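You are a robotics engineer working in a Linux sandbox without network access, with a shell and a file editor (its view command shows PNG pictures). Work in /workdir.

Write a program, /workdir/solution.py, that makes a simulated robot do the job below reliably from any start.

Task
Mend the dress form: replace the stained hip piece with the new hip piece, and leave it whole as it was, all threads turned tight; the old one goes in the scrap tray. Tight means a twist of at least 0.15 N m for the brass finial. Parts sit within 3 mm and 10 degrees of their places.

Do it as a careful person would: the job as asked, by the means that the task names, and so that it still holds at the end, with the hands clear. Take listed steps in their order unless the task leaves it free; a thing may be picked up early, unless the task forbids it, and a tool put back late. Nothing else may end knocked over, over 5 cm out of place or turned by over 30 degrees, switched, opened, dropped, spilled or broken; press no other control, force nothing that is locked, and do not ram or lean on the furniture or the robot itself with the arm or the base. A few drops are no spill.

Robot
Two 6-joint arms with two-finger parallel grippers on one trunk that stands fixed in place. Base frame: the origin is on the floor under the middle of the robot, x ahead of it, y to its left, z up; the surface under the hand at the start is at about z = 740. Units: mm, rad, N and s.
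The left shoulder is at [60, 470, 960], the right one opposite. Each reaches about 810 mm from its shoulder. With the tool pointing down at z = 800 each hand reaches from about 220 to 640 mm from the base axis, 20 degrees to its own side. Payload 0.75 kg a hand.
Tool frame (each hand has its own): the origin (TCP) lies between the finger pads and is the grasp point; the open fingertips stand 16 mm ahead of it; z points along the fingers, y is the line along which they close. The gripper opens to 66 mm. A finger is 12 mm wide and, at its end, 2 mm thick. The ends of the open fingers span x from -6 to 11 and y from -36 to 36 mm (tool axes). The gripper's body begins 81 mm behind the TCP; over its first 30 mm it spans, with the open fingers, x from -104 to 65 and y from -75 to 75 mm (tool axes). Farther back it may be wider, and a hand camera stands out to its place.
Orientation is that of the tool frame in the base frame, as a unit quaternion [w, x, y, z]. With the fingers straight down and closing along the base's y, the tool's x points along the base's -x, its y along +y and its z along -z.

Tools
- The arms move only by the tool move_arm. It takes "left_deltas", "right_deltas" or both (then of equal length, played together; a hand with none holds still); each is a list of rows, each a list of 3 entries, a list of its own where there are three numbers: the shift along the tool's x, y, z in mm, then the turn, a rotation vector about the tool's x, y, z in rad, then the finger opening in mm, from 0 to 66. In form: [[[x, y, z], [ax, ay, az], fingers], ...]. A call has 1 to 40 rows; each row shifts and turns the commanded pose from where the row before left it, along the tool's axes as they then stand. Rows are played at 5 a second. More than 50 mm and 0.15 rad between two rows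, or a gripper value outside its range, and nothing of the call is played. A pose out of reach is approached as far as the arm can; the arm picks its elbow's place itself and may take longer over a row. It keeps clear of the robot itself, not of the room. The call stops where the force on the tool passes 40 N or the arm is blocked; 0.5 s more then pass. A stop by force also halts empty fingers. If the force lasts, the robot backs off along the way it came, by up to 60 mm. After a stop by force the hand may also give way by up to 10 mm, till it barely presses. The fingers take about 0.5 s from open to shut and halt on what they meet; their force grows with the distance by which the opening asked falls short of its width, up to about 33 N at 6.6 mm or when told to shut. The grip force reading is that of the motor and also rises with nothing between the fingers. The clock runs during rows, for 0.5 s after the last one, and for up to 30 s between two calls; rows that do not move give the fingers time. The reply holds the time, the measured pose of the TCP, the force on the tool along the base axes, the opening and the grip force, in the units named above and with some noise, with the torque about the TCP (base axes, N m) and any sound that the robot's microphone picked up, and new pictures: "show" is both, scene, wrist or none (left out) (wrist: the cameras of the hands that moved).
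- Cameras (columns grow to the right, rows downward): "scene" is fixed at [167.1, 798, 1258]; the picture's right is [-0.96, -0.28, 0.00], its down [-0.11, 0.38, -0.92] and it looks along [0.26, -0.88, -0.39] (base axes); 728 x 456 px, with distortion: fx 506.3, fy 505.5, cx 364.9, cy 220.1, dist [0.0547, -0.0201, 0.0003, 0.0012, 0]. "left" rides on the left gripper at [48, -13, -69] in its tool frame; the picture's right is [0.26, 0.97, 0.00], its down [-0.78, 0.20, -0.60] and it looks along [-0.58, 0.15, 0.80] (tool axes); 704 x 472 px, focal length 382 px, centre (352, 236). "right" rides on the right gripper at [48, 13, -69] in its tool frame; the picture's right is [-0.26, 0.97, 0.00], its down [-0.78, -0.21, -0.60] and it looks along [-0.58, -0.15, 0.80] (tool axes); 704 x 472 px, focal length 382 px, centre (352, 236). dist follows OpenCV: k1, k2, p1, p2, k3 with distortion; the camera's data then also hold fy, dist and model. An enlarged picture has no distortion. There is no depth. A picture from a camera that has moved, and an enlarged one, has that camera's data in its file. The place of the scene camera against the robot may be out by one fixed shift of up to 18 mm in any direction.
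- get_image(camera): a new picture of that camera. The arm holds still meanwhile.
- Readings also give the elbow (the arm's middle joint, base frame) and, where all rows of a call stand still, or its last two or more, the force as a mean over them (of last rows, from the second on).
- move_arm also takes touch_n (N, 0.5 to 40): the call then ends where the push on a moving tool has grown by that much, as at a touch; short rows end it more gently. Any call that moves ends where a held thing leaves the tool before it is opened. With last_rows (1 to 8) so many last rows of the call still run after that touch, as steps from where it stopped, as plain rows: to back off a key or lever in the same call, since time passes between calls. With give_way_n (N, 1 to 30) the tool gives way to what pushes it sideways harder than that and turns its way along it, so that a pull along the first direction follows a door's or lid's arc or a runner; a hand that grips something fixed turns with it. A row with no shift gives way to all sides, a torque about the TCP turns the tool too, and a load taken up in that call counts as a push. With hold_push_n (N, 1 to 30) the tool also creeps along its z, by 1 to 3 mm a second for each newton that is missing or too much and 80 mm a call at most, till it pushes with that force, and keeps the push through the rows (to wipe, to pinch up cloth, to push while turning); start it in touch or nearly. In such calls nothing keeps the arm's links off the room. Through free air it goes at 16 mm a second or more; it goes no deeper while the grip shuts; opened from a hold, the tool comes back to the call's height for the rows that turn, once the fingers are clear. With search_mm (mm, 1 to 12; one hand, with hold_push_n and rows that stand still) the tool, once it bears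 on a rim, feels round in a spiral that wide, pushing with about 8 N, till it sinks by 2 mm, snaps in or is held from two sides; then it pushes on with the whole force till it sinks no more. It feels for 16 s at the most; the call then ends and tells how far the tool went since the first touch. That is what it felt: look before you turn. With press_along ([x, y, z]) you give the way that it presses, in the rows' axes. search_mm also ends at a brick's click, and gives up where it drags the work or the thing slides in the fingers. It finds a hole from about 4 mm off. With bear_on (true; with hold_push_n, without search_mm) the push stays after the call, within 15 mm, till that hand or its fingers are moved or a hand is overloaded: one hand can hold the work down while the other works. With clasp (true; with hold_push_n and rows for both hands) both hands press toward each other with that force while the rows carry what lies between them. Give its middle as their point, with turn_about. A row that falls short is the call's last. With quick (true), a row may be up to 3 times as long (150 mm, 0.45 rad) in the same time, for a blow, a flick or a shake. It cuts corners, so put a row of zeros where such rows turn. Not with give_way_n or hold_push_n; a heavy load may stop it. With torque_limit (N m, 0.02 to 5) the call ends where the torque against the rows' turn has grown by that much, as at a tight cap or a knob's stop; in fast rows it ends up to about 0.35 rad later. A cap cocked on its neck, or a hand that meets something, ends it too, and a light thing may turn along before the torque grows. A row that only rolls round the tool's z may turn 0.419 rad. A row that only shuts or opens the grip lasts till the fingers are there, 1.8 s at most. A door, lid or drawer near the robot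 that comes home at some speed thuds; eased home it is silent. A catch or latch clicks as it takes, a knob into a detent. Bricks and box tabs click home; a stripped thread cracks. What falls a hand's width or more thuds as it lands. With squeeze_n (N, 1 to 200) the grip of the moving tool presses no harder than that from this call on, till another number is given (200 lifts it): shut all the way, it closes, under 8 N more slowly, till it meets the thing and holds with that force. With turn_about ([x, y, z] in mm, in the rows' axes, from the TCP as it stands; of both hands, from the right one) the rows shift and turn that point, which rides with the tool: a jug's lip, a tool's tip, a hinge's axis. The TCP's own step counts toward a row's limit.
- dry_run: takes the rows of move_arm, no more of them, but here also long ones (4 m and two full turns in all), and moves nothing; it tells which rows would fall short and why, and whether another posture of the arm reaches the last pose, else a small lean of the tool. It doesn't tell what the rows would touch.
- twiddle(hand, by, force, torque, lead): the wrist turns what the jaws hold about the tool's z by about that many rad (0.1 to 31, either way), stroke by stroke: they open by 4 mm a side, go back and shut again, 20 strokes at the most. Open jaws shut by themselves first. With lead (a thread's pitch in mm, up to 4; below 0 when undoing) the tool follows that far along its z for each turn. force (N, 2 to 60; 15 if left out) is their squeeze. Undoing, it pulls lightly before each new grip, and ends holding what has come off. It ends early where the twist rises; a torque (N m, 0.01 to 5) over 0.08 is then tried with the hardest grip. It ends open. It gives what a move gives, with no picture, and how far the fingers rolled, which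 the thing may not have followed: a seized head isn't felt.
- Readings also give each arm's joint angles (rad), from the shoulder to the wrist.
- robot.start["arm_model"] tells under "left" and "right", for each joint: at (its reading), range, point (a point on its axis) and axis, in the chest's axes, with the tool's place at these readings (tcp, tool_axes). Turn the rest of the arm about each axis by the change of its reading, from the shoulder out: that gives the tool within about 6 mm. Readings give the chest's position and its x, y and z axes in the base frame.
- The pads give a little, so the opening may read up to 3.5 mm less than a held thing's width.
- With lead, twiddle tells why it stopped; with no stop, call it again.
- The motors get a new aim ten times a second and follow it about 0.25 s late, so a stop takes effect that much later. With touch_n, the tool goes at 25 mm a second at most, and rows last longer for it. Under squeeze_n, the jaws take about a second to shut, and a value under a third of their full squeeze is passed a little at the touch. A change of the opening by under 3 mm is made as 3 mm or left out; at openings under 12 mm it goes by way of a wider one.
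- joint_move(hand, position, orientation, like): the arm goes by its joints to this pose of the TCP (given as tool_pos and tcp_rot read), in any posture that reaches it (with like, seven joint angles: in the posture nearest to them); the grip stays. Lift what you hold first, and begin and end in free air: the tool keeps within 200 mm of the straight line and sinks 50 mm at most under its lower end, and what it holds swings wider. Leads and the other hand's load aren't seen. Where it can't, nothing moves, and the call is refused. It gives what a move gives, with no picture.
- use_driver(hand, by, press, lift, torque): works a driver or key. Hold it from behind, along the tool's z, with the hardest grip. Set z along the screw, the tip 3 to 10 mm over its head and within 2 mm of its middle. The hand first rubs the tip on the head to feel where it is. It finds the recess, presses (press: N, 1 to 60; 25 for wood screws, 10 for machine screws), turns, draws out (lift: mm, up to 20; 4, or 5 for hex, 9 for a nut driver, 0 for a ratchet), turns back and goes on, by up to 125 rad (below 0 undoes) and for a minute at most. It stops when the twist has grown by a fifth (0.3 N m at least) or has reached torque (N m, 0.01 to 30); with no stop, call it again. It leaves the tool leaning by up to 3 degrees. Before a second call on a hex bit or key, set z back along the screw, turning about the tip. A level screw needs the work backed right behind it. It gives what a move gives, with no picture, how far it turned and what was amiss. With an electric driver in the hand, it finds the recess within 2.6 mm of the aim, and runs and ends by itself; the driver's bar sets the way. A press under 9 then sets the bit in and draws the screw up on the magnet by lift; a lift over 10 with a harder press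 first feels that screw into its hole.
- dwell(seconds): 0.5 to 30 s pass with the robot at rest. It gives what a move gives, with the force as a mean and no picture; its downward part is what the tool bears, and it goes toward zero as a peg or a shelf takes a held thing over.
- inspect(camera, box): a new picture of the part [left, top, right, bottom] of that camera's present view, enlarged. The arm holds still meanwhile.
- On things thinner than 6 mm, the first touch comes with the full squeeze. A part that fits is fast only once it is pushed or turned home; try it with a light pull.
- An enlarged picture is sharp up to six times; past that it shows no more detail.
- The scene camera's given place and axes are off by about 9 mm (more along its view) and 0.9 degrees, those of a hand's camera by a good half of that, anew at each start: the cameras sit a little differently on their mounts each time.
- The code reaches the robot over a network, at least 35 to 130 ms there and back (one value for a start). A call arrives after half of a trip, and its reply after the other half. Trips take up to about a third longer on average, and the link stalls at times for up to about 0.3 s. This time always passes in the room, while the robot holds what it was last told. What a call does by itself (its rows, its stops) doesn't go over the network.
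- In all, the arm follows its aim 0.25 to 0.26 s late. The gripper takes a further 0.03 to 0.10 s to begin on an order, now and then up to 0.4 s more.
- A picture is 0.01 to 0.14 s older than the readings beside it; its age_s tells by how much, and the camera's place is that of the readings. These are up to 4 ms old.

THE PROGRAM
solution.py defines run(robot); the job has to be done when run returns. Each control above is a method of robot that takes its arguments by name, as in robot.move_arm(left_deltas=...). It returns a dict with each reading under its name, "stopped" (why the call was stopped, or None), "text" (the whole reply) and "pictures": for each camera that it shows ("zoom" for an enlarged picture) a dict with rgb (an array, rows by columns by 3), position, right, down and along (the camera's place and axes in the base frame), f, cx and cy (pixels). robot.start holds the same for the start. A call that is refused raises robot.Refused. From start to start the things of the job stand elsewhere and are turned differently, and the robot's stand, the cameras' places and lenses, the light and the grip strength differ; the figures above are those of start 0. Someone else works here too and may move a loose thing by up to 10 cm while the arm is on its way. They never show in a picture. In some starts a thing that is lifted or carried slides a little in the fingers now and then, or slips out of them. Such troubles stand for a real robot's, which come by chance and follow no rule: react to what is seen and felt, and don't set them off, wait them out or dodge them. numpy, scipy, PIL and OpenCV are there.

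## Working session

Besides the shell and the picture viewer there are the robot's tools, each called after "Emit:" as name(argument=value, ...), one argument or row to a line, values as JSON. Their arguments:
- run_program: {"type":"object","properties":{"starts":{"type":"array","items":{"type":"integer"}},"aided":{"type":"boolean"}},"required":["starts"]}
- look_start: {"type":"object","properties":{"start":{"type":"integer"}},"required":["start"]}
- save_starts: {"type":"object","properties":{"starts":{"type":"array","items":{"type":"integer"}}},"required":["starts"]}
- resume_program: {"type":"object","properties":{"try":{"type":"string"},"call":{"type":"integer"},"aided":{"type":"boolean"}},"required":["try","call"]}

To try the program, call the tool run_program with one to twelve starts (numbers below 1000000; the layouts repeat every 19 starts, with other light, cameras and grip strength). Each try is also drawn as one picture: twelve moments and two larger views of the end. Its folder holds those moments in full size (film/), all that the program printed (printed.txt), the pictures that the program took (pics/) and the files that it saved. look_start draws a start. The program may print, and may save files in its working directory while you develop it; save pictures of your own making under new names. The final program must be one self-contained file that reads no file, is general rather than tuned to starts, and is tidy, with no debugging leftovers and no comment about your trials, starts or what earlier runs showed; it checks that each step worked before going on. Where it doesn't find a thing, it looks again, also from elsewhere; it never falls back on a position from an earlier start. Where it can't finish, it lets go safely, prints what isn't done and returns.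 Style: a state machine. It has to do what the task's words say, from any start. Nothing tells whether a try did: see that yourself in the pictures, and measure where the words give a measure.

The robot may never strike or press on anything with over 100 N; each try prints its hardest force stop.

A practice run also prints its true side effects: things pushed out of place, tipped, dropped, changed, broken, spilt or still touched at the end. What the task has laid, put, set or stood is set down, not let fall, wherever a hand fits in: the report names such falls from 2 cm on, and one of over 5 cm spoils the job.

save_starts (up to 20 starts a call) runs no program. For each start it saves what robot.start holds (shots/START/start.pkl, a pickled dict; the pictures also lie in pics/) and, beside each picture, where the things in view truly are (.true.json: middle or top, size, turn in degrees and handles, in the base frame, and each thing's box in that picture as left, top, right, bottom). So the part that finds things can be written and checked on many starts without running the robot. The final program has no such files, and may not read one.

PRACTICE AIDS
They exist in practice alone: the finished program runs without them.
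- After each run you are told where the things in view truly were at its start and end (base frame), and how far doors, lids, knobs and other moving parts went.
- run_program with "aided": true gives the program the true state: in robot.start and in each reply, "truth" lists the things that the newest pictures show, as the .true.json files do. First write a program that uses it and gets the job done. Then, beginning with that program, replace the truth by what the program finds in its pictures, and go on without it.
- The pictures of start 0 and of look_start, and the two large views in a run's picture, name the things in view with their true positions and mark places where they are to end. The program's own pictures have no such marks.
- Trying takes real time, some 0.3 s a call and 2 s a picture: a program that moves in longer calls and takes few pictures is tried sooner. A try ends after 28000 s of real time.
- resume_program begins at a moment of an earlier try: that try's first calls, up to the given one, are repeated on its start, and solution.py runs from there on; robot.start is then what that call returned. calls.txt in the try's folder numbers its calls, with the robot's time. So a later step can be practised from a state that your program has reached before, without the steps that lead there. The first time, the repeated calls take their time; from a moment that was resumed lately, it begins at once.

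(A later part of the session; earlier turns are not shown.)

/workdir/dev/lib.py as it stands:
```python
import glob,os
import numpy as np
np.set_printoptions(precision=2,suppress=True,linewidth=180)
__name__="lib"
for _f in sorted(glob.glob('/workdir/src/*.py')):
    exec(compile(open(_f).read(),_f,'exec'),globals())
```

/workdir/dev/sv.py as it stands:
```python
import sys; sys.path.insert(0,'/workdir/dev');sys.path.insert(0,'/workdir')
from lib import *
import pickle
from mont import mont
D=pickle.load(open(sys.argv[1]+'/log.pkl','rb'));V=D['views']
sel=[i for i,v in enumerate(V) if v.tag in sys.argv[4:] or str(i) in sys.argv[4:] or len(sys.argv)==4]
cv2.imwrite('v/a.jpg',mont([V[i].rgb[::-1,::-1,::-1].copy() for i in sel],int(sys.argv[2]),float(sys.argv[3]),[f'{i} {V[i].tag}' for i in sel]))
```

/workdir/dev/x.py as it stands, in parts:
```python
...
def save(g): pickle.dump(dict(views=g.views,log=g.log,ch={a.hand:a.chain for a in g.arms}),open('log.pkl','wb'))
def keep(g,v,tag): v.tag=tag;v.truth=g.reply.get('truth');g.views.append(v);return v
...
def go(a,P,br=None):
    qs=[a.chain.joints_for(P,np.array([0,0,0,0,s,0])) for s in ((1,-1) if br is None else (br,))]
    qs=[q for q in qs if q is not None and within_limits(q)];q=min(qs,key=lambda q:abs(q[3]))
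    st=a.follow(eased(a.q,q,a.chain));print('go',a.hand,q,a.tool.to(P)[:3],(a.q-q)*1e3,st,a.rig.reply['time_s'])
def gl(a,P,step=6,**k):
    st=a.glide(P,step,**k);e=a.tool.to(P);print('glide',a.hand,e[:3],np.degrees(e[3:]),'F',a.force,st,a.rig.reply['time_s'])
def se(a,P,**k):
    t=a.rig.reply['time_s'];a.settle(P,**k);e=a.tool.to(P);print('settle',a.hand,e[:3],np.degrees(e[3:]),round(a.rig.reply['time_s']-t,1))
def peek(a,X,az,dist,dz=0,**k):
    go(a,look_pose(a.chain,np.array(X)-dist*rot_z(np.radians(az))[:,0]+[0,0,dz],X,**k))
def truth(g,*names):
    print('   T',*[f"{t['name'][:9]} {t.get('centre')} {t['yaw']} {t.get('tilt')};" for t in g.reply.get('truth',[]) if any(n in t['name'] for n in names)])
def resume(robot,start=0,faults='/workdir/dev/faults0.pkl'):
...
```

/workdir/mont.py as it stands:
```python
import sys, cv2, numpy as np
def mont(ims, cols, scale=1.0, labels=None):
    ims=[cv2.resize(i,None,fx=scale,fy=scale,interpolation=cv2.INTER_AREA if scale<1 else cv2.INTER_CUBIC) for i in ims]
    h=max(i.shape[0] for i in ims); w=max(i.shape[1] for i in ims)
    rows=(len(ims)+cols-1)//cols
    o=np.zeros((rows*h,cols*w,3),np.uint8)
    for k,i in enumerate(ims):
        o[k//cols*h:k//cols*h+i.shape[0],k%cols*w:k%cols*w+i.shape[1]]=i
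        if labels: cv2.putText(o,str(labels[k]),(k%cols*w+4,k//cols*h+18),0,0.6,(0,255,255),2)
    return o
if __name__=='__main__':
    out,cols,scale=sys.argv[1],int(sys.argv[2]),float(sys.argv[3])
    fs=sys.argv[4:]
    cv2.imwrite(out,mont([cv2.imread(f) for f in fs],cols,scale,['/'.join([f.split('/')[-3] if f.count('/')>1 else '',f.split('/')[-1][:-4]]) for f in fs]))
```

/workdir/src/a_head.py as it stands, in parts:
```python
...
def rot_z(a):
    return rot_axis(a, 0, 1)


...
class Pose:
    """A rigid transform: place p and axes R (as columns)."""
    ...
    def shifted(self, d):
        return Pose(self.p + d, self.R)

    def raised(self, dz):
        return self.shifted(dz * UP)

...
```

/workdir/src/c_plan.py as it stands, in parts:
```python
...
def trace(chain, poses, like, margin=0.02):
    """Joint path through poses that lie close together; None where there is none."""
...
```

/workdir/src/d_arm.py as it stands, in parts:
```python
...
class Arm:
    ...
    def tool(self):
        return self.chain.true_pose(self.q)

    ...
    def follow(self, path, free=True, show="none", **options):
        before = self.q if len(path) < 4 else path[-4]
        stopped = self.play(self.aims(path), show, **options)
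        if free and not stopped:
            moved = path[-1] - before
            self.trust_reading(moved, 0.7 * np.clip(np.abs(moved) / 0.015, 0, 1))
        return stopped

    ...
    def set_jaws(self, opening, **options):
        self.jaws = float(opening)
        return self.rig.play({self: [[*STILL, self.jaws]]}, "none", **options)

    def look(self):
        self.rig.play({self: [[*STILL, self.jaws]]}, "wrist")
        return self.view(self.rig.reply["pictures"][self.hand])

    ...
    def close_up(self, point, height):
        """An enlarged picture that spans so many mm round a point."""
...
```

Emit:
resume_program(
  try="009_start0",
  call=153,
  aided=true,
)

```text
start 0: the program crashed; ended at 321 s after 46 calls; force stops 0; side effects: none; picture: runs/012_start0/film.png
truly, at the start (base frame, mm): dress form stand middle [465.0, 86.0, 851.0], turned -110.0 degrees; new hip piece middle [253.0, 279.0, 783.0], turned -70.0 degrees; bust piece middle [463.0, 86.0, 894.0], turned -110.0 degrees; oak neck ring middle [465.0, 86.0, 943.0], turned -110.0 degrees; brass finial middle [465.0, 86.0, 964.0], turned -110.0 degrees; stained hip piece middle [465.0, 86.0, 819.0], turned -110.0 degrees; form scrap top [357.0, -320.0, 744.0], turned -91.0 degrees; spare part board middle [293.0, 277.0, 746.0], turned -68.0 degrees; scrap tray middle [357.0, -320.0, 757.0], turned -91.0 degrees
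truly, at the end (base frame, mm): dress form stand middle [465.0, 84.0, 851.0], turned -109.0 degrees; new hip piece middle [253.0, 279.0, 783.0], turned -70.0 degrees; bust piece middle [463.0, 85.0, 894.0], turned -109.0 degrees; oak neck ring middle [485.0, 348.0, 745.0], turned -61.0 degrees; brass finial middle [483.0, 278.0, 756.0], turned 46.0 degrees; stained hip piece middle [465.0, 84.0, 819.0], turned -109.0 degrees; form scrap top [357.0, -320.0, 744.0], turned -91.0 degrees; spare part board middle [293.0, 277.0, 746.0], turned -68.0 degrees; dress form leaflet middle [669.0, 122.0, 873.0], turned -92.0 degrees; scrap tray middle [357.0, -320.0, 757.0], turned -91.0 degrees
0.17 -0.21 -0.4 ] 3.8
   T brass fin [481.0, 279.0, 771.0] 46.0 1;
glide left [-1.42  0.89 -4.65] [0.19 0.41 0.11] F [-4.4  1.   5.9] None 284.8
   T brass fin [483.0, 278.0, 756.0] 45.0 0;
glide left [-0.07  0.88 -1.33] [ 0.2   0.01 -0.02] F [-1.6  0.2 -2.1] None 287.3
   T brass fin [483.0, 278.0, 756.0] 46.0 0;
go left [-0.44  0.13  1.58  0.05  1.09 -0.32] [-0.36 -0.68 -0.73] [-1.39 -1.9   1.15  8.11 -1.87 -9.24] None 290.2
go left [-0.74  0.48  1.1  -0.05  1.21 -0.01] [ 3.    1.76 -2.24] [-6.59 -8.29  7.3   1.78 -4.5   4.98] None 292.5
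go right [ 0.81  0.32  1.74  1.05  0.32 -1.26] [-0.5  -0.53  1.79] [-1.13  5.6  -3.06  5.31  2.9  -4.74] None 294.5
glide left [-0.02  0.28 -0.66] [-0.1  -0.04  0.07] F [ 0.3 -1.2  0.9] None 297.0
settle left [0.22 0.62 0.16] [ 0.11 -0.07  0.12] 3.8
30.2
   T oak neck  [465.0, 84.0, 943.0] -94.0 0;
glide left [ 0.22 -0.83  0.32] [-0.15  0.12 -0.03] F [ 0.3  0.4 -2.1] None 305.2
   T oak neck  [465.0, 85.0, 977.0] -94.0 0;
go left [-0.27  0.06  1.74 -0.01  0.99 -0.14] [-0.09  1.27 -2.91] [-1.16 -3.14 -5.05 -4.12  3.74  2.32] None 308.6
glide left [ 0.56  1.96 -1.32] [ 0.36 -0.18  0.39] F [ 0.9 -0.7  1.5] None 311.2
settle left [-0.63  1.32 -0.18] [0.3  0.15 0.26] 3.8
   T oak neck  [482.0, 348.0, 764.0] -61.0 0;
glide left [-3.08  0.93 -6.31] [0.1  0.39 0.14] F [-6.3  2.1 14. ] None 317.1
   T oak neck  [485.0, 348.0, 748.0] -61.0 0;
glide left [ 1.07 -0.12  1.35] [-0.02 -0.4  -0.14] F [ 0.2 -0.2 -2.2] None 319.6
   T oak neck  [485.0, 348.0, 745.0] -61.0 0;
Traceback (most recent call last):
  File "solution.py", line 5, in run
    try: job(robot,g)
         ~~~^^^^^^^^^
  File "solution.py", line 31, in job
    peek(R,F+[0,0,945],40,80,150);keep(g,R.close_up(F+[0,0,940],45),'neck_top')
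    ~~~~^^^^^^^^^^^^^^^^^^^^^^^^^
  File "/workdir/dev/x.py", line 25, in peek
    go(a,look_pose(a.chain,np.array(X)-dist*rot_z(np.radians(az))[:,0]+[0,0,dz],X,**k))
    ~~^^^^^^^^^^^^^^^^^^^^^^^^^^^^^^^^^^^^^^^^^^^^^^^^^^^^^^^^^^^^^^^^^^^^^^^^^^^^^^^^^
  File "/workdir/dev/x.py", line 18, in go
    qs=[q for q in qs if q is not None and within_limits(q)];q=min(qs,key=lambda q:abs(q[3]))
                                                               ~~~^^^^^^^^^^^^^^^^^^^^^^^^^^^
ValueError: min() iterable argument is empty
```

```bash
cd /workdir; tail -3 runs/012_start0/calls.txt; python3 dev/sv.py runs/012_start0 3 0.75
```

```text
197 320.4 s move_arm
198 320.5 s inspect
199 320.5 s inspect
```

View /workdir/v/a.jpg

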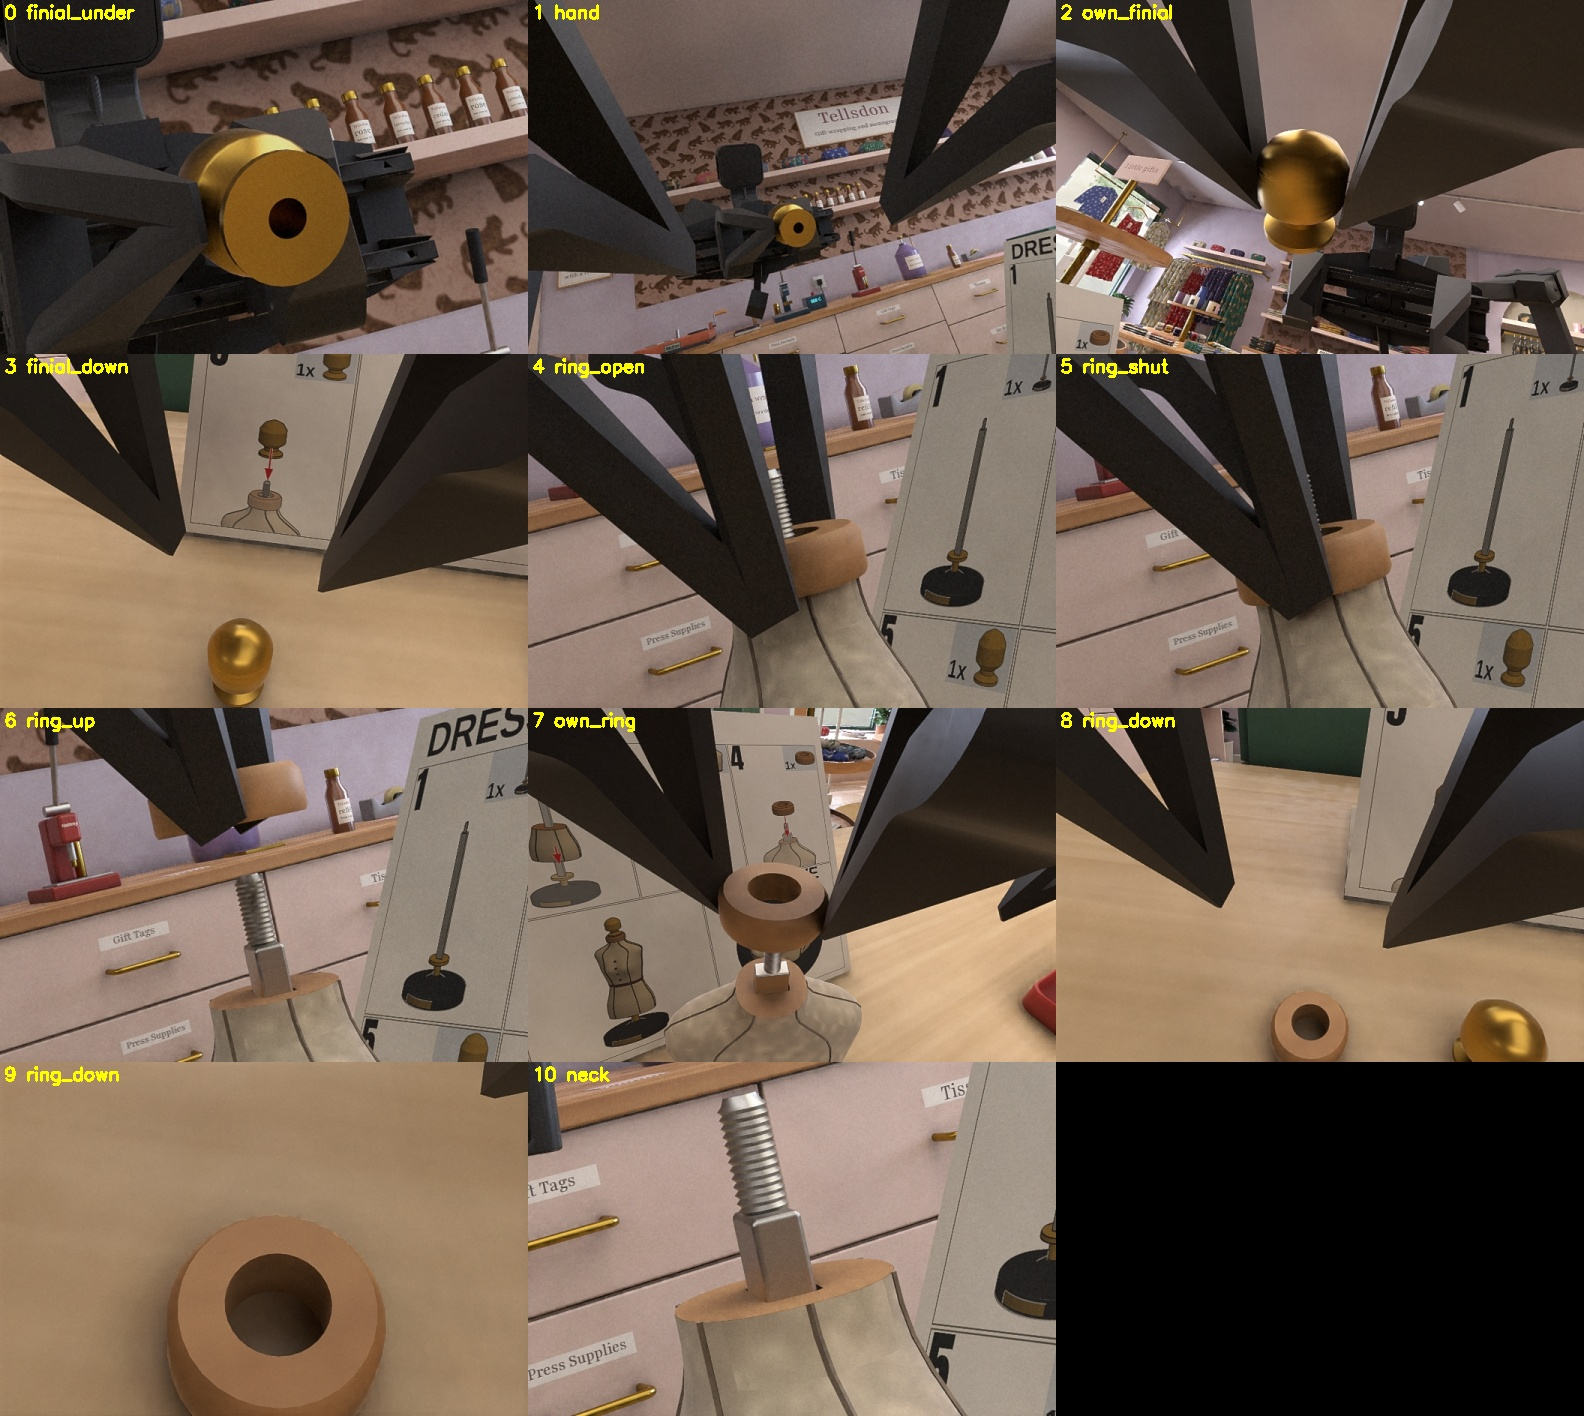

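```bash
cd /workdir
cat > solution.py <<'EOF'
import sys; sys.path.insert(0,'/workdir/dev')
from x import *
def run(robot):
    robot,g=resume(robot)
    try: job(robot,g)
    finally: save(g)
def job(robot,g):
    L,R=g.arms
    F=np.array([464.5,84,0.])
    L.set_jaws(66);gl(L,L.tool.raised(150),30)
    go(L,Pose([400,250,1040],aim(-40,60)),1)
    peek(L,F+[0,0,945],-40,80,130);keep(g,L.close_up(F+[0,0,940],45),'neck_top')
    peek(L,F+[0,0,900],-25,230,10);keep(g,L.look(),'obs')
    u=rot_z(np.radians(71))[:,0]
    G=Pose(F+[0,0,872],aim(71,25))
    go(R,G.shifted(-90*G.R[:,2]),None);gl(R,G,10);se(R,G);keep(g,L.close_up(F+[0,0,890],130),'b_open')
    R.set_jaws(0,squeeze_n=20);print(R.opening);keep(g,R.look(),'own_bust');truth(g,'bust','stand')
    for z in (40,80,130):
        gl(R,G.raised(z),6,free=False);keep(g,L.close_up(F+[0,0,880+z*0.8],150),'b_up');truth(g,'bust','stand')
    keep(g,R.look(),'own_bust')
    H=Pose(F+[0,0,1020],aim(71,25));gl(R,H)
    peek(L,F+[0,0,998],-25,150,-80);keep(g,L.close_up(F+[0,0,998],60),'b_under');keep(g,L.close_up(F+[0,0,998],25),'b_under')
    keep(g,L.look(),'obs')
    peek(L,F+[0,0,950],-19,170,0);keep(g,L.close_up(F+[0,0,950],35),'post')
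    peek(L,F+[0,0,850],-19,130,110);keep(g,L.close_up(F+[0,0,850],60),'hip_top')
    B=np.array([470,-120,0.])
    go(R,Pose(B+[0,0,1000],aim(50,25)),None)
    gl(R,Pose(B+[0,0,775],aim(50,25)),25);truth(g,'bust')
    gl(R,Pose(B+[0,0,759],aim(50,25)),3,free=False);truth(g,'bust')
    R.set_jaws(66);gl(R,R.tool.shifted(-70*R.tool.R[:,2]),15);keep(g,R.look(),'bust_down');truth(g,'bust')
    gl(R,R.tool.raised(100),25)
EOF
```

```text
(no output)
```

Emit:
resume_program(
  try="012_start0",
  call=199,
  aided=true,
)

```text
start 0: the program ran to its end; ended at 374 s after 41 calls; force stops 0; side effects: none; picture: runs/013_start0/film.png
truly, at the start (base frame, mm): dress form stand middle [465.0, 86.0, 851.0], turned -110.0 degrees; new hip piece middle [253.0, 279.0, 783.0], turned -70.0 degrees; bust piece middle [463.0, 86.0, 894.0], turned -110.0 degrees; oak neck ring middle [465.0, 86.0, 943.0], turned -110.0 degrees; brass finial middle [465.0, 86.0, 964.0], turned -110.0 degrees; stained hip piece middle [465.0, 86.0, 819.0], turned -110.0 degrees; form scrap top [357.0, -320.0, 744.0], turned -91.0 degrees; spare part board middle [293.0, 277.0, 746.0], turned -68.0 degrees; scrap tray middle [357.0, -320.0, 757.0], turned -91.0 degrees
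truly, at the end (base frame, mm): dress form stand middle [465.0, 84.0, 851.0], turned -109.0 degrees; new hip piece middle [253.0, 279.0, 783.0], turned -70.0 degrees; bust piece middle [472.0, -119.0, 784.0], turned -131.0 degrees; oak neck ring middle [485.0, 348.0, 745.0], turned -61.0 degrees; brass finial middle [483.0, 278.0, 756.0], turned 46.0 degrees; stained hip piece middle [465.0, 84.0, 819.0], turned -109.0 degrees; form scrap top [356.0, -324.0, 744.0], turned -90.0 degrees; scrap tray middle [356.0, -324.0, 757.0], turned -90.0 degrees; dress form leaflet middle [669.0, 122.0, 873.0], turned -92.0 degrees; spare part board middle [293.0, 277.0, 746.0], turned -68.0 degrees
glide left [-0.75 -0.51 -5.71] [0.11 0.98 0.05] F [-0.6  0.1 -1.7] None 324.3
go left [-0.51 -0.16  1.91 -0.17  0.87  0.22] [-0.96  0.27 -2.73] [ 0.19 -0.1  -8.07  1.59  4.79  1.68] None 326.3
go left [-0.73  0.61  0.8  -0.07  1.65  0.17] [ 0.58 -1.54 -0.59] [  0.63 -13.61  21.94   2.01 -13.51   0.65] None 328.2
go left [-1.05  0.03  2.46 -1.01 -0.56  0.6 ] [ 0.75  0.63 -0.08] [ -3.89  -1.63  -4.39 -23.82   5.66  25.47] None 332.1
go right [ 0.75  0.55  1.71 -1.14 -0.49  0.87] [ 1.18 -0.22 -4.82] [  2.76 -11.21   5.58   8.65   2.39  -9.74] None 335.8
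glide right [1.47 0.29 2.9 ] [ 0.09 -0.38 -0.13] F [-1.8 -2.3  1. ] None 338.4
settle right [-0.53  0.45 -0.38] [-0.02 -0.05  0.33] 3.7
44.1
   T dress for [465.0, 84.0, 851.0] -109.0 0; bust piec [463.0, 85.0, 894.0] -110.0 0;
glide right [ 3.4  -1.78  5.15] [ 0.22 -0.14 -0.46] F [ 0.5  2.2 -4.6] None 346.7
   T dress for [465.0, 84.0, 851.0] -109.0 0; bust piec [463.0, 84.0, 927.0] -110.0 0;
glide right [ 4.1  -1.36  5.9 ] [ 0.36 -0.44 -0.6 ] F [ 0.2  3.  -3.2] None 348.9
   T dress for [465.0, 84.0, 851.0] -109.0 0; bust piec [463.0, 84.0, 966.0] -110.0 0;
glide right [0.09 1.87 3.  ] [ 0.37 -0.26 -0.3 ] F [-0.2  0.3 -1.8] None 351.6
   T dress for [465.0, 84.0, 851.0] -109.0 0; bust piec [467.0, 80.0, 1019.0] -110.0 1;
glide right [0.46 0.89 4.04] [ 0.44 -0.56 -0.03] F [-0.1  0.7 -2.4] None 353.8
go left [-0.95  0.3   2.38 -0.49 -1.17  0.18] [0.94 0.01 0.  ] [-0.98 -5.32  2.79  0.3   8.12  1.43] None 355.7
go left [-1.02  0.09  2.2  -1.34 -0.55  0.94] [-0.58 -0.27  1.39] [  0.86   4.45   1.74  12.34  -3.75 -15.62] None 358.8
go left [-0.84  0.32  1.65  0.13  0.8  -0.48] [  5.75  14.22 -13.04] [-24.69 -15.05 -14.09  -6.76 -10.04  19.29] None 362.3
go right [ 0.61  0.16  1.98 -1.08 -0.28  0.94] [-1.17  0.66 -2.14] [ -4.5   -1.14  -0.07  14.26  -8.99 -20.89] None 364.7
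glide right [ 0.56 -0.36 -2.04] [-0.02 -0.07  0.05] F [-0.9 -2.1  1.7] None 367.5
   T bust piec [471.0, -120.0, 797.0] -131.0 2;
glide right [-0.78 -2.57 -7.8 ] [-0.82  0.37 -0.07] F [-9.  -6.2 15. ] None 369.4
   T bust piec [472.0, -119.0, 787.0] -131.0 1;
glide right [ 0.78 -3.02 -0.84] [-0.31  0.14 -0.21] F [ 0.4  1.5 -1.2] None 371.9
   T bust piec [472.0, -119.0, 784.0] -131.0 0;
glide right [ 0.93 -0.52 -1.57] [-0.    0.21 -0.27] F [-0.3  0.7 -1.6] None 374.3
```

```bash
cd /workdir; tail -3 runs/013_start0/calls.txt; python3 dev/sv.py runs/013_start0 3 0.75
```

```text
238 371.9 s move_arm
239 372.7 s move_arm
240 374.3 s move_arm
```

View /workdir/v/a.jpg

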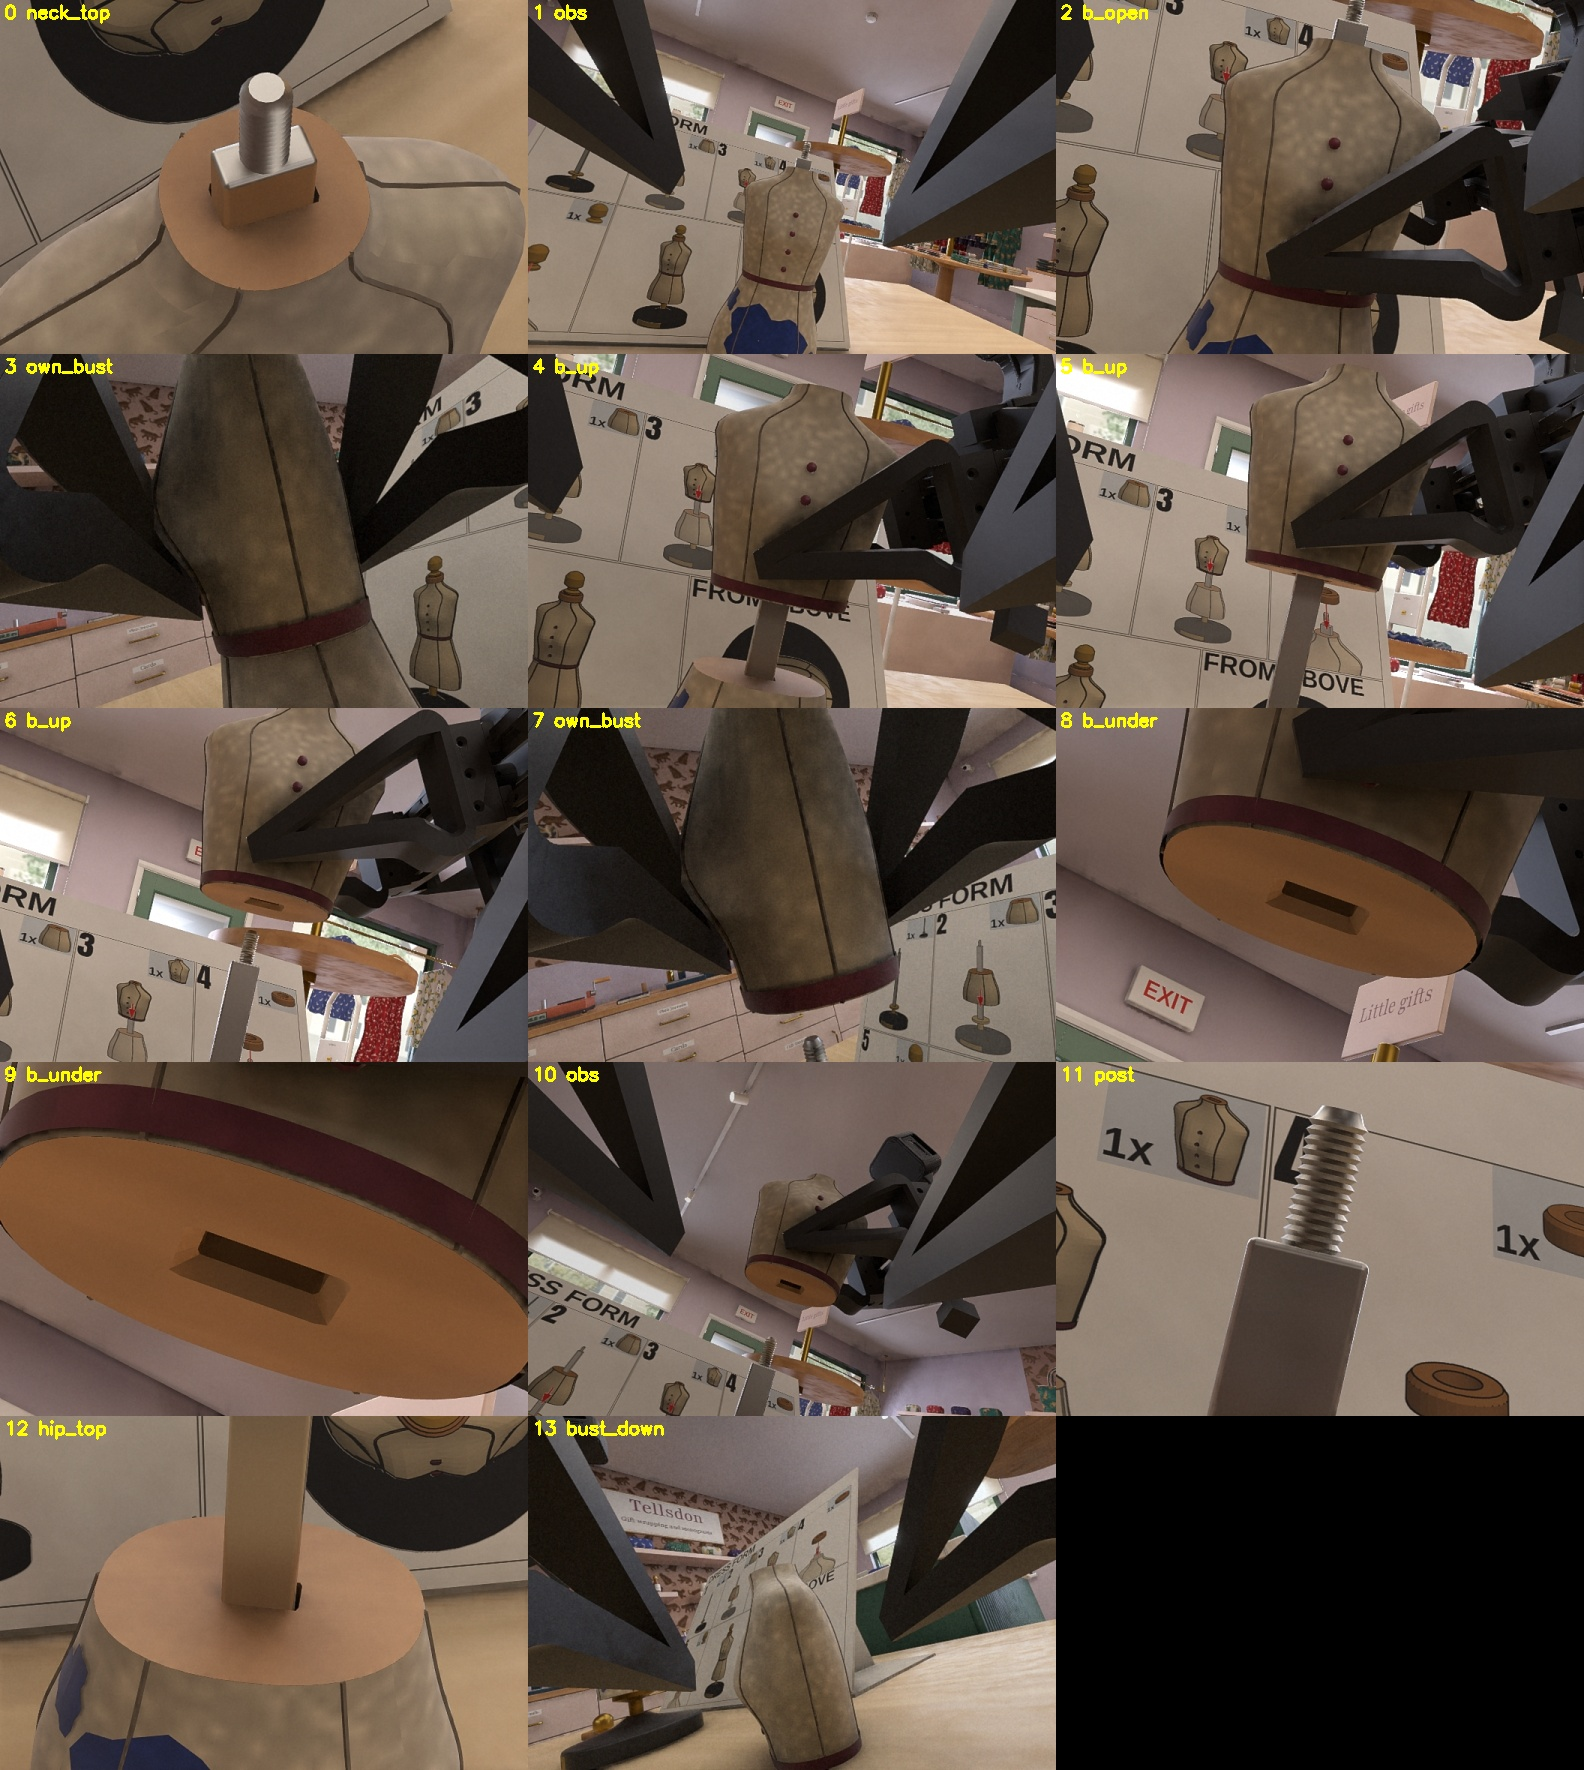

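```bash
cd /workdir
cat > solution.py <<'EOF'
import sys; sys.path.insert(0,'/workdir/dev')
from x import *
def run(robot):
    robot,g=resume(robot)
    try: job(robot,g)
    finally: save(g)
def job(robot,g):
    L,R=g.arms
    F=np.array([464.5,84,0.])
    peek(L,F+[0,0,880],-25,230,30);keep(g,L.look(),'obs')
    G=Pose(F+[0,0,822],aim(71,28))
    go(R,G.shifted(-70*G.R[:,2]+[0,0,40]),-1);gl(R,G.shifted(-60*G.R[:,2]),10);gl(R,G,8);se(R,G);keep(g,L.close_up(F+[0,0,840],130),'h_open')
    R.set_jaws(0,squeeze_n=20);print(R.opening);keep(g,R.look(),'own_hip');truth(g,'hip','stand')
    for z in (70,140,200):
        gl(R,G.raised(z),8,free=False);truth(g,'stained','stand')
    keep(g,R.look(),'own_hip');keep(g,L.look(),'obs')
    peek(L,F+[0,0,988],-25,160,-80);keep(g,L.close_up(F+[0,0,988],70),'h_under');keep(g,L.close_up(F+[0,0,988],25),'h_under')
    peek(L,F+[0,0,800],-25,200,70);keep(g,L.close_up(F+[0,0,775],110),'collar')
    T=np.array([356,-324,0.])
    go(R,Pose([400,-150,1020],aim(50,35)),None)
    go(R,Pose(T+[0,0,900],aim(30,55)),1)
    gl(R,Pose(T+[0,0,800],aim(30,55)),20);truth(g,'stained')
    keep(g,R.look(),'tray')
    gl(R,Pose(T+[0,0,786],aim(30,55)),3,free=False);truth(g,'stained')
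    R.set_jaws(66);gl(R,R.tool.raised(100),15);keep(g,R.look(),'in_tray');truth(g,'stained','tray')
    N=np.array([253,279,785.])
    go(L,Pose([380,280,1000],aim(-40,60)),1)
    for az,dist,dz in ((-120,110,130),(-70,130,120),(-20,60,150),(130,90,160),(180,110,140)):
        try: peek(L,N,az,dist,dz);keep(g,L.close_up(N,110),'new')
        except ValueError: print('no',az)
    go(L,Pose([300,300,950],aim(-40,70)),1)
EOF
```

```text
(no output)
```

Emit:
resume_program(
  try="013_start0",
  call=240,
  aided=true,
)

```text
start 0: the program crashed; ended at 414 s after 28 calls; force stops 0; side effects: form hips old is still touched; picture: runs/014_start0/film.png
truly, at the start (base frame, mm): dress form stand middle [465.0, 86.0, 851.0], turned -110.0 degrees; new hip piece middle [253.0, 279.0, 783.0], turned -70.0 degrees; bust piece middle [463.0, 86.0, 894.0], turned -110.0 degrees; oak neck ring middle [465.0, 86.0, 943.0], turned -110.0 degrees; brass finial middle [465.0, 86.0, 964.0], turned -110.0 degrees; stained hip piece middle [465.0, 86.0, 819.0], turned -110.0 degrees; form scrap top [357.0, -320.0, 744.0], turned -91.0 degrees; spare part board middle [293.0, 277.0, 746.0], turned -68.0 degrees; scrap tray middle [357.0, -320.0, 757.0], turned -91.0 degrees
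truly, at the end (base frame, mm): dress form stand middle [465.0, 84.0, 851.0], turned -109.0 degrees; new hip piece middle [253.0, 279.0, 783.0], turned -70.0 degrees; bust piece middle [472.0, -119.0, 784.0], turned -131.0 degrees; oak neck ring middle [485.0, 348.0, 745.0], turned -61.0 degrees; brass finial middle [483.0, 278.0, 756.0], turned 46.0 degrees; stained hip piece middle [355.0, -326.0, 796.0], turned -150.0 degrees; scrap tray middle [356.0, -324.0, 757.0], turned -90.0 degrees; spare part board middle [293.0, 277.0, 746.0], turned -68.0 degrees; dress form leaflet middle [669.0, 122.0, 873.0], turned -92.0 degrees
[-4.86  0.17 -8.37] [-4.42 -8.52 -7.43  6.84  3.85 -1.44] None 381.4
glide right [-1.45 -0.65 -2.51] [-0.26 -0.05  0.09] F [-1.3 -1.   1.8] None 383.2
glide right [-0.61  0.19  1.39] [0.05 0.01 0.01] F [-2.  -3.   2.4] None 385.4
settle right [-0.25  0.37  0.55] [0.04 0.05 0.37] 3.9
54.0
   T dress for [465.0, 84.0, 851.0] -109.0 0; new hip p [253.0, 279.0, 783.0] -70.0 0; stained h [465.0, 84.0, 819.0] -109.0 0;
glide right [ 1.42 -0.33  1.49] [-0.02  0.03 -0.39] F [ 0.8 -0.4 -3. ] None 393.7
   T dress for [465.0, 84.0, 851.0] -109.0 0; stained h [465.0, 84.0, 888.0] -109.0 0;
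glide right [ 1.88 -0.63  2.01] [ 0.25  0.16 -0.21] F [ 0.4 -1.2 -2.3] None 396.1
   T dress for [465.0, 84.0, 851.0] -109.0 0; stained h [465.0, 84.0, 957.0] -109.0 0;
glide right [1.42 1.14 1.25] [ 0.38  0.13 -0.3 ] F [ 0.3 -0.2 -2.8] None 398.2
   T dress for [465.0, 84.0, 851.0] -109.0 0; stained h [466.0, 82.0, 1018.0] -109.0 0;
go left [-0.96  0.31  2.4  -0.5  -1.18  0.18] [1.07 1.09 2.48] [ -6.47   0.8   -1.74 -11.26  11.58   8.38] None 401.9
go left [-0.93  0.22  2.26 -1.43 -0.28  1.07] [-0.38 -0.05  0.34] [ -0.34   2.02   1.95  27.19  -4.19 -31.29] None 404.8
go right [ 0.68 -0.09  2.11  0.76  0.21 -0.87] [ 0.13  0.69 -1.61] [-1.99 -4.17 -0.42 -2.09  4.07  2.21] None 408.6
go right [ 0.41 -0.22  2.53  0.31  0.21 -0.41] [-0.81  0.92 -0.82] [ -6.36  -1.82  -0.18  20.53   0.45 -25.54] None 410.7
glide right [1.73 0.11 0.48] [-0.21  0.05 -0.18] F [0.5 0.3 0.3] None 413.2
   T stained h [356.0, -326.0, 796.0] -150.0 26;
Traceback (most recent call last):
  File "solution.py", line 5, in run
    try: job(robot,g)
         ~~~^^^^^^^^^
  File "solution.py", line 24, in job
    gl(R,Pose(T+[0,0,786],aim(30,55)),3,free=False);truth(g,'stained')
    ~~^^^^^^^^^^^^^^^^^^^^^^^^^^^^^^^^^^^^^^^^^^^^^
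  File "/workdir/dev/x.py", line 21, in gl
    st=a.glide(P,step,**k);e=a.tool.to(P);print('glide',a.hand,e[:3],np.degrees(e[3:]),'F',a.force,st,a.rig.reply['time_s'])
  File "/workdir/src/d_arm.py", line 91, in glide
    return self.follow(self.line(goal, step), **options)
                       ~~~~~~~~~^^^^^^^^^^^^
  File "/workdir/src/d_arm.py", line 87, in line
    raise Trouble(f"the {self.hand} arm can't follow its line")
lib.Trouble: the right arm can't follow its line
```

```bash
cd /workdir; tail -12 runs/014_start0/calls.txt; python3 dev/sv.py runs/014_start0 3 0.75
```

```text
257 398.2 s move_arm
258 399.0 s move_arm
259 399.8 s move_arm
260 401.9 s move_arm
261 402.0 s inspect
262 402.0 s inspect
263 404.8 s move_arm
264 404.9 s inspect
265 408.6 s move_arm
266 410.7 s move_arm
267 413.2 s move_arm
268 414.0 s move_arm
```

View /workdir/v/a.jpg

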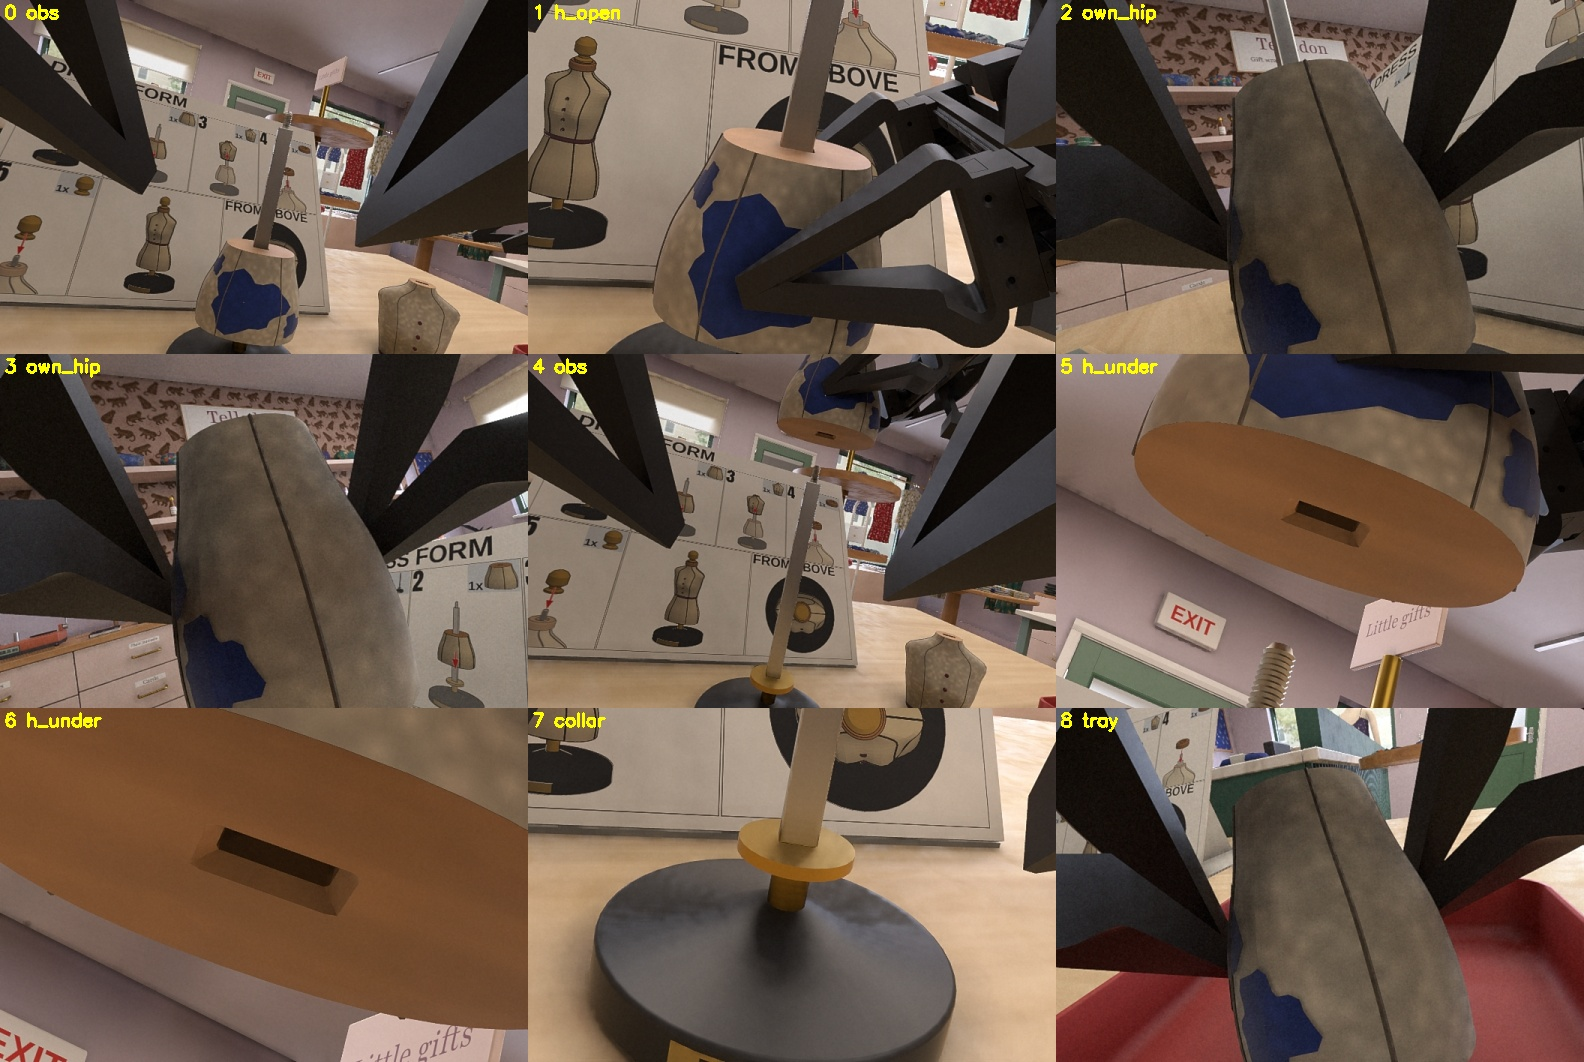

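```bash
cd /workdir
cat > solution.py <<'EOF'
import sys; sys.path.insert(0,'/workdir/dev')
from x import *
def run(robot):
    robot,g=resume(robot)
    try: job(robot,g)
    finally: save(g)
def job(robot,g):
    L,R=g.arms
    L.jaws=0.
    F=np.array([464.5,84,0.])
    def at(az,z): return Pose(F+[0,0,z],aim(az,70))
    def swing(a0,a1,z0,z1,step=7,**k):
        n=int(abs(a1-a0)/step)+1
        p=trace(L.chain,[at(a0+(a1-a0)*i/n,z0+(z1-z0)*i/n) for i in range(1,n+1)],L.q)
        st=L.follow(p,**k);e=L.tool.to(at(a1,z1));print('swing',a1,e[:3],np.degrees(e[3:]),'F',L.force,'T',L.torque,st,g.reply['time_s'])
    a0,a1=-43-70,-43+70
    swing(a1,a1-30,1005,1005);swing(a1-30,a1,1005,1000)
    gl(L,at(a1,988),3);se(L,at(a1,988));keep(g,R.close_up(F+[0,0,960],35),'over');truth(g,'stand','finial')
    gl(L,at(a1,974),1.5,free=False);keep(g,R.close_up(F+[0,0,960],35),'on');truth(g,'stand','finial')
    z=976
    for k in range(15):
        swing(a1,a0,z-1,z-1.4,step=8,free=False);truth(g,'stand','finial')
        if k<2 or k>13: keep(g,R.close_up(F+[0,0,955],35),'tw')
        L.set_jaws(36);z-=0.39
        swing(a0,a1,z,z,step=8);se(L,at(a1,z),within=1,tries=2);L.set_jaws(0)
    L.set_jaws(0,squeeze_n=200)
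    for i in range(28):
        swing(a1-5*i,a1-5*i-5,z-1,z-1,step=2.6,free=False);truth(g,'stand','finial');g.log.append((L.command.copy(),L.q.copy(),g.reply))
    keep(g,R.close_up(F+[0,0,955],35),'tight')
    print(g.reply['text'])
EOF
```

```text
(no output)
```

Emit:
resume_program(
  try="009_start0",
  call=153,
  aided=true,
)

```text
start 0: the program ran to its end; ended at 474 s after 121 calls; force stops 0; side effects: form finial is still touched; picture: runs/015_start0/film.png
truly, at the start (base frame, mm): dress form stand middle [465.0, 86.0, 851.0], turned -110.0 degrees; new hip piece middle [253.0, 279.0, 783.0], turned -70.0 degrees; bust piece middle [463.0, 86.0, 894.0], turned -110.0 degrees; oak neck ring middle [465.0, 86.0, 943.0], turned -110.0 degrees; brass finial middle [465.0, 86.0, 964.0], turned -110.0 degrees; stained hip piece middle [465.0, 86.0, 819.0], turned -110.0 degrees; form scrap top [357.0, -320.0, 744.0], turned -91.0 degrees; spare part board middle [293.0, 277.0, 746.0], turned -68.0 degrees; scrap tray middle [357.0, -320.0, 757.0], turned -91.0 degrees
truly, at the end (base frame, mm): dress form stand middle [470.0, 85.0, 851.0], turned -115.0 degrees; new hip piece middle [253.0, 279.0, 783.0], turned -70.0 degrees; bust piece middle [468.0, 86.0, 894.0], turned -115.0 degrees; oak neck ring middle [470.0, 84.0, 943.0], turned -91.0 degrees; brass finial middle [470.0, 85.0, 964.0], turned 22.0 degrees; stained hip piece middle [470.0, 85.0, 819.0], turned -115.0 degrees; form scrap top [357.0, -320.0, 744.0], turned -91.0 degrees; dress form leaflet middle [669.0, 122.0, 873.0], turned -92.0 degrees; spare part board middle [293.0, 277.0, 746.0], turned -68.0 degrees; scrap tray middle [357.0, -320.0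, 757.0], turned -91.0 degrees
rass fin [470.0, 85.0, 965.0] 67.0 0;
swing -73 [-2.76 -4.13 -0.57] [-0.52  0.08 -0.98] F [-4.1  3.6  0.7] T [-0.04 -0.04  0.04] None 466.4
   T dress for [470.0, 85.0, 851.0] -114.0 0; brass fin [471.0, 85.0, 965.0] 62.0 0;
swing -78 [-3.08 -4.38 -0.54] [-0.27  0.08 -0.8 ] F [-5.6  5.2 -0.1] T [ 0.   -0.11  0.05] None 467.3
   T dress for [470.0, 85.0, 851.0] -114.0 0; brass fin [471.0, 85.0, 964.0] 57.0 0;
swing -83 [-3.23 -4.35 -0.48] [-0.21  0.16 -0.83] F [-5.3  5.5  0.8] T [ 0.1  -0.03  0.06] None 468.3
   T dress for [470.0, 85.0, 851.0] -114.0 0; brass fin [471.0, 85.0, 964.0] 52.0 0;
swing -88 [-3.75 -3.98 -0.66] [-0.5  -0.04 -1.05] F [-5.   3.7  0.6] T [ 0.   -0.14  0.06] None 469.2
   T dress for [470.0, 85.0, 851.0] -114.0 0; brass fin [471.0, 85.0, 965.0] 47.0 1;
swing -93 [-3.68 -4.17 -0.54] [-0.66  0.07 -0.88] F [-4.   4.6  0.4] T [-0.03 -0.15  0.06] None 470.2
   T dress for [470.0, 85.0, 851.0] -114.0 0; brass fin [471.0, 85.0, 964.0] 42.0 0;
swing -98 [-3.81 -4.24 -0.58] [-0.44  0.13 -0.92] F [-4.4  5.7 -0.2] T [ 0.07 -0.12  0.08] None 471.1
   T dress for [470.0, 85.0, 851.0] -114.0 0; brass fin [471.0, 85.0, 964.0] 37.0 0;
swing -103 [-4.22 -3.79 -0.66] [-0.49  0.03 -1.03] F [-3.6  5.3 -0.4] T [-0.06 -0.16  0.02] None 472.1
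   T dress for [470.0, 85.0, 851.0] -114.0 0; brass fin [471.0, 85.0, 965.0] 32.0 1;
swing -108 [-3.99 -4.38 -0.55] [-0.56  0.31 -1.07] F [-4.5  5.5  0. ] T [-0.08 -0.14  0.09] None 473.0
   T dress for [470.0, 86.0, 851.0] -115.0 0; brass fin [471.0, 85.0, 964.0] 27.0 0;
swing -113 [-3.74 -4.17 -0.51] [-0.26  0.12 -0.98] F [-5.3  5.2  0. ] T [-0.1  -0.18  0.05] None 474.0
   T dress for [470.0, 85.0, 851.0] -115.0 0; brass fin [470.0, 85.0, 964.0] 22.0 0;
time_s: 474.0
left_tool_pos: [471.2, 87.5, 973.4]
left_tcp_rot: [0.11, 0.805, 0.559, -0.167]
left_force: [-5.3, 5.2, 0.0]
left_wrist_torque: [-0.1, -0.18, 0.05]
left_opening: 23.2
left_grasp_force: 32.0
left_joint angles: [0.613, 0.698, 0.0, 0.853, 0.391, 1.499, -1.326]
left_elbow: [254.9, 333.1, 1151.0]
right_tool_pos: [415.5, -23.0, 972.2]
right_tcp_rot: [0.423, -0.48, 0.723, 0.261]
right_force: [1.0, 0.8, 0.3]
right_wrist_torque: [0.01, 0.0, -0.01]
right_opening: 66.0
right_grasp_force: 0.1
right_joint angles: [0.798, 0.311, 0.0, 1.799, 1.504, 0.295, -1.714]
right_elbow: [164.1, -364.0, 1226.8]
left joints allow a turn about the tool's z of: [1.571, -4.363]
chest position: [-0.0, -0.1, 960.2]
chest axes: [[1.0, 0.0, 0.0], [0.0, 1.0, -0.0001], [0.0, 0.0001, 1.0]]
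```

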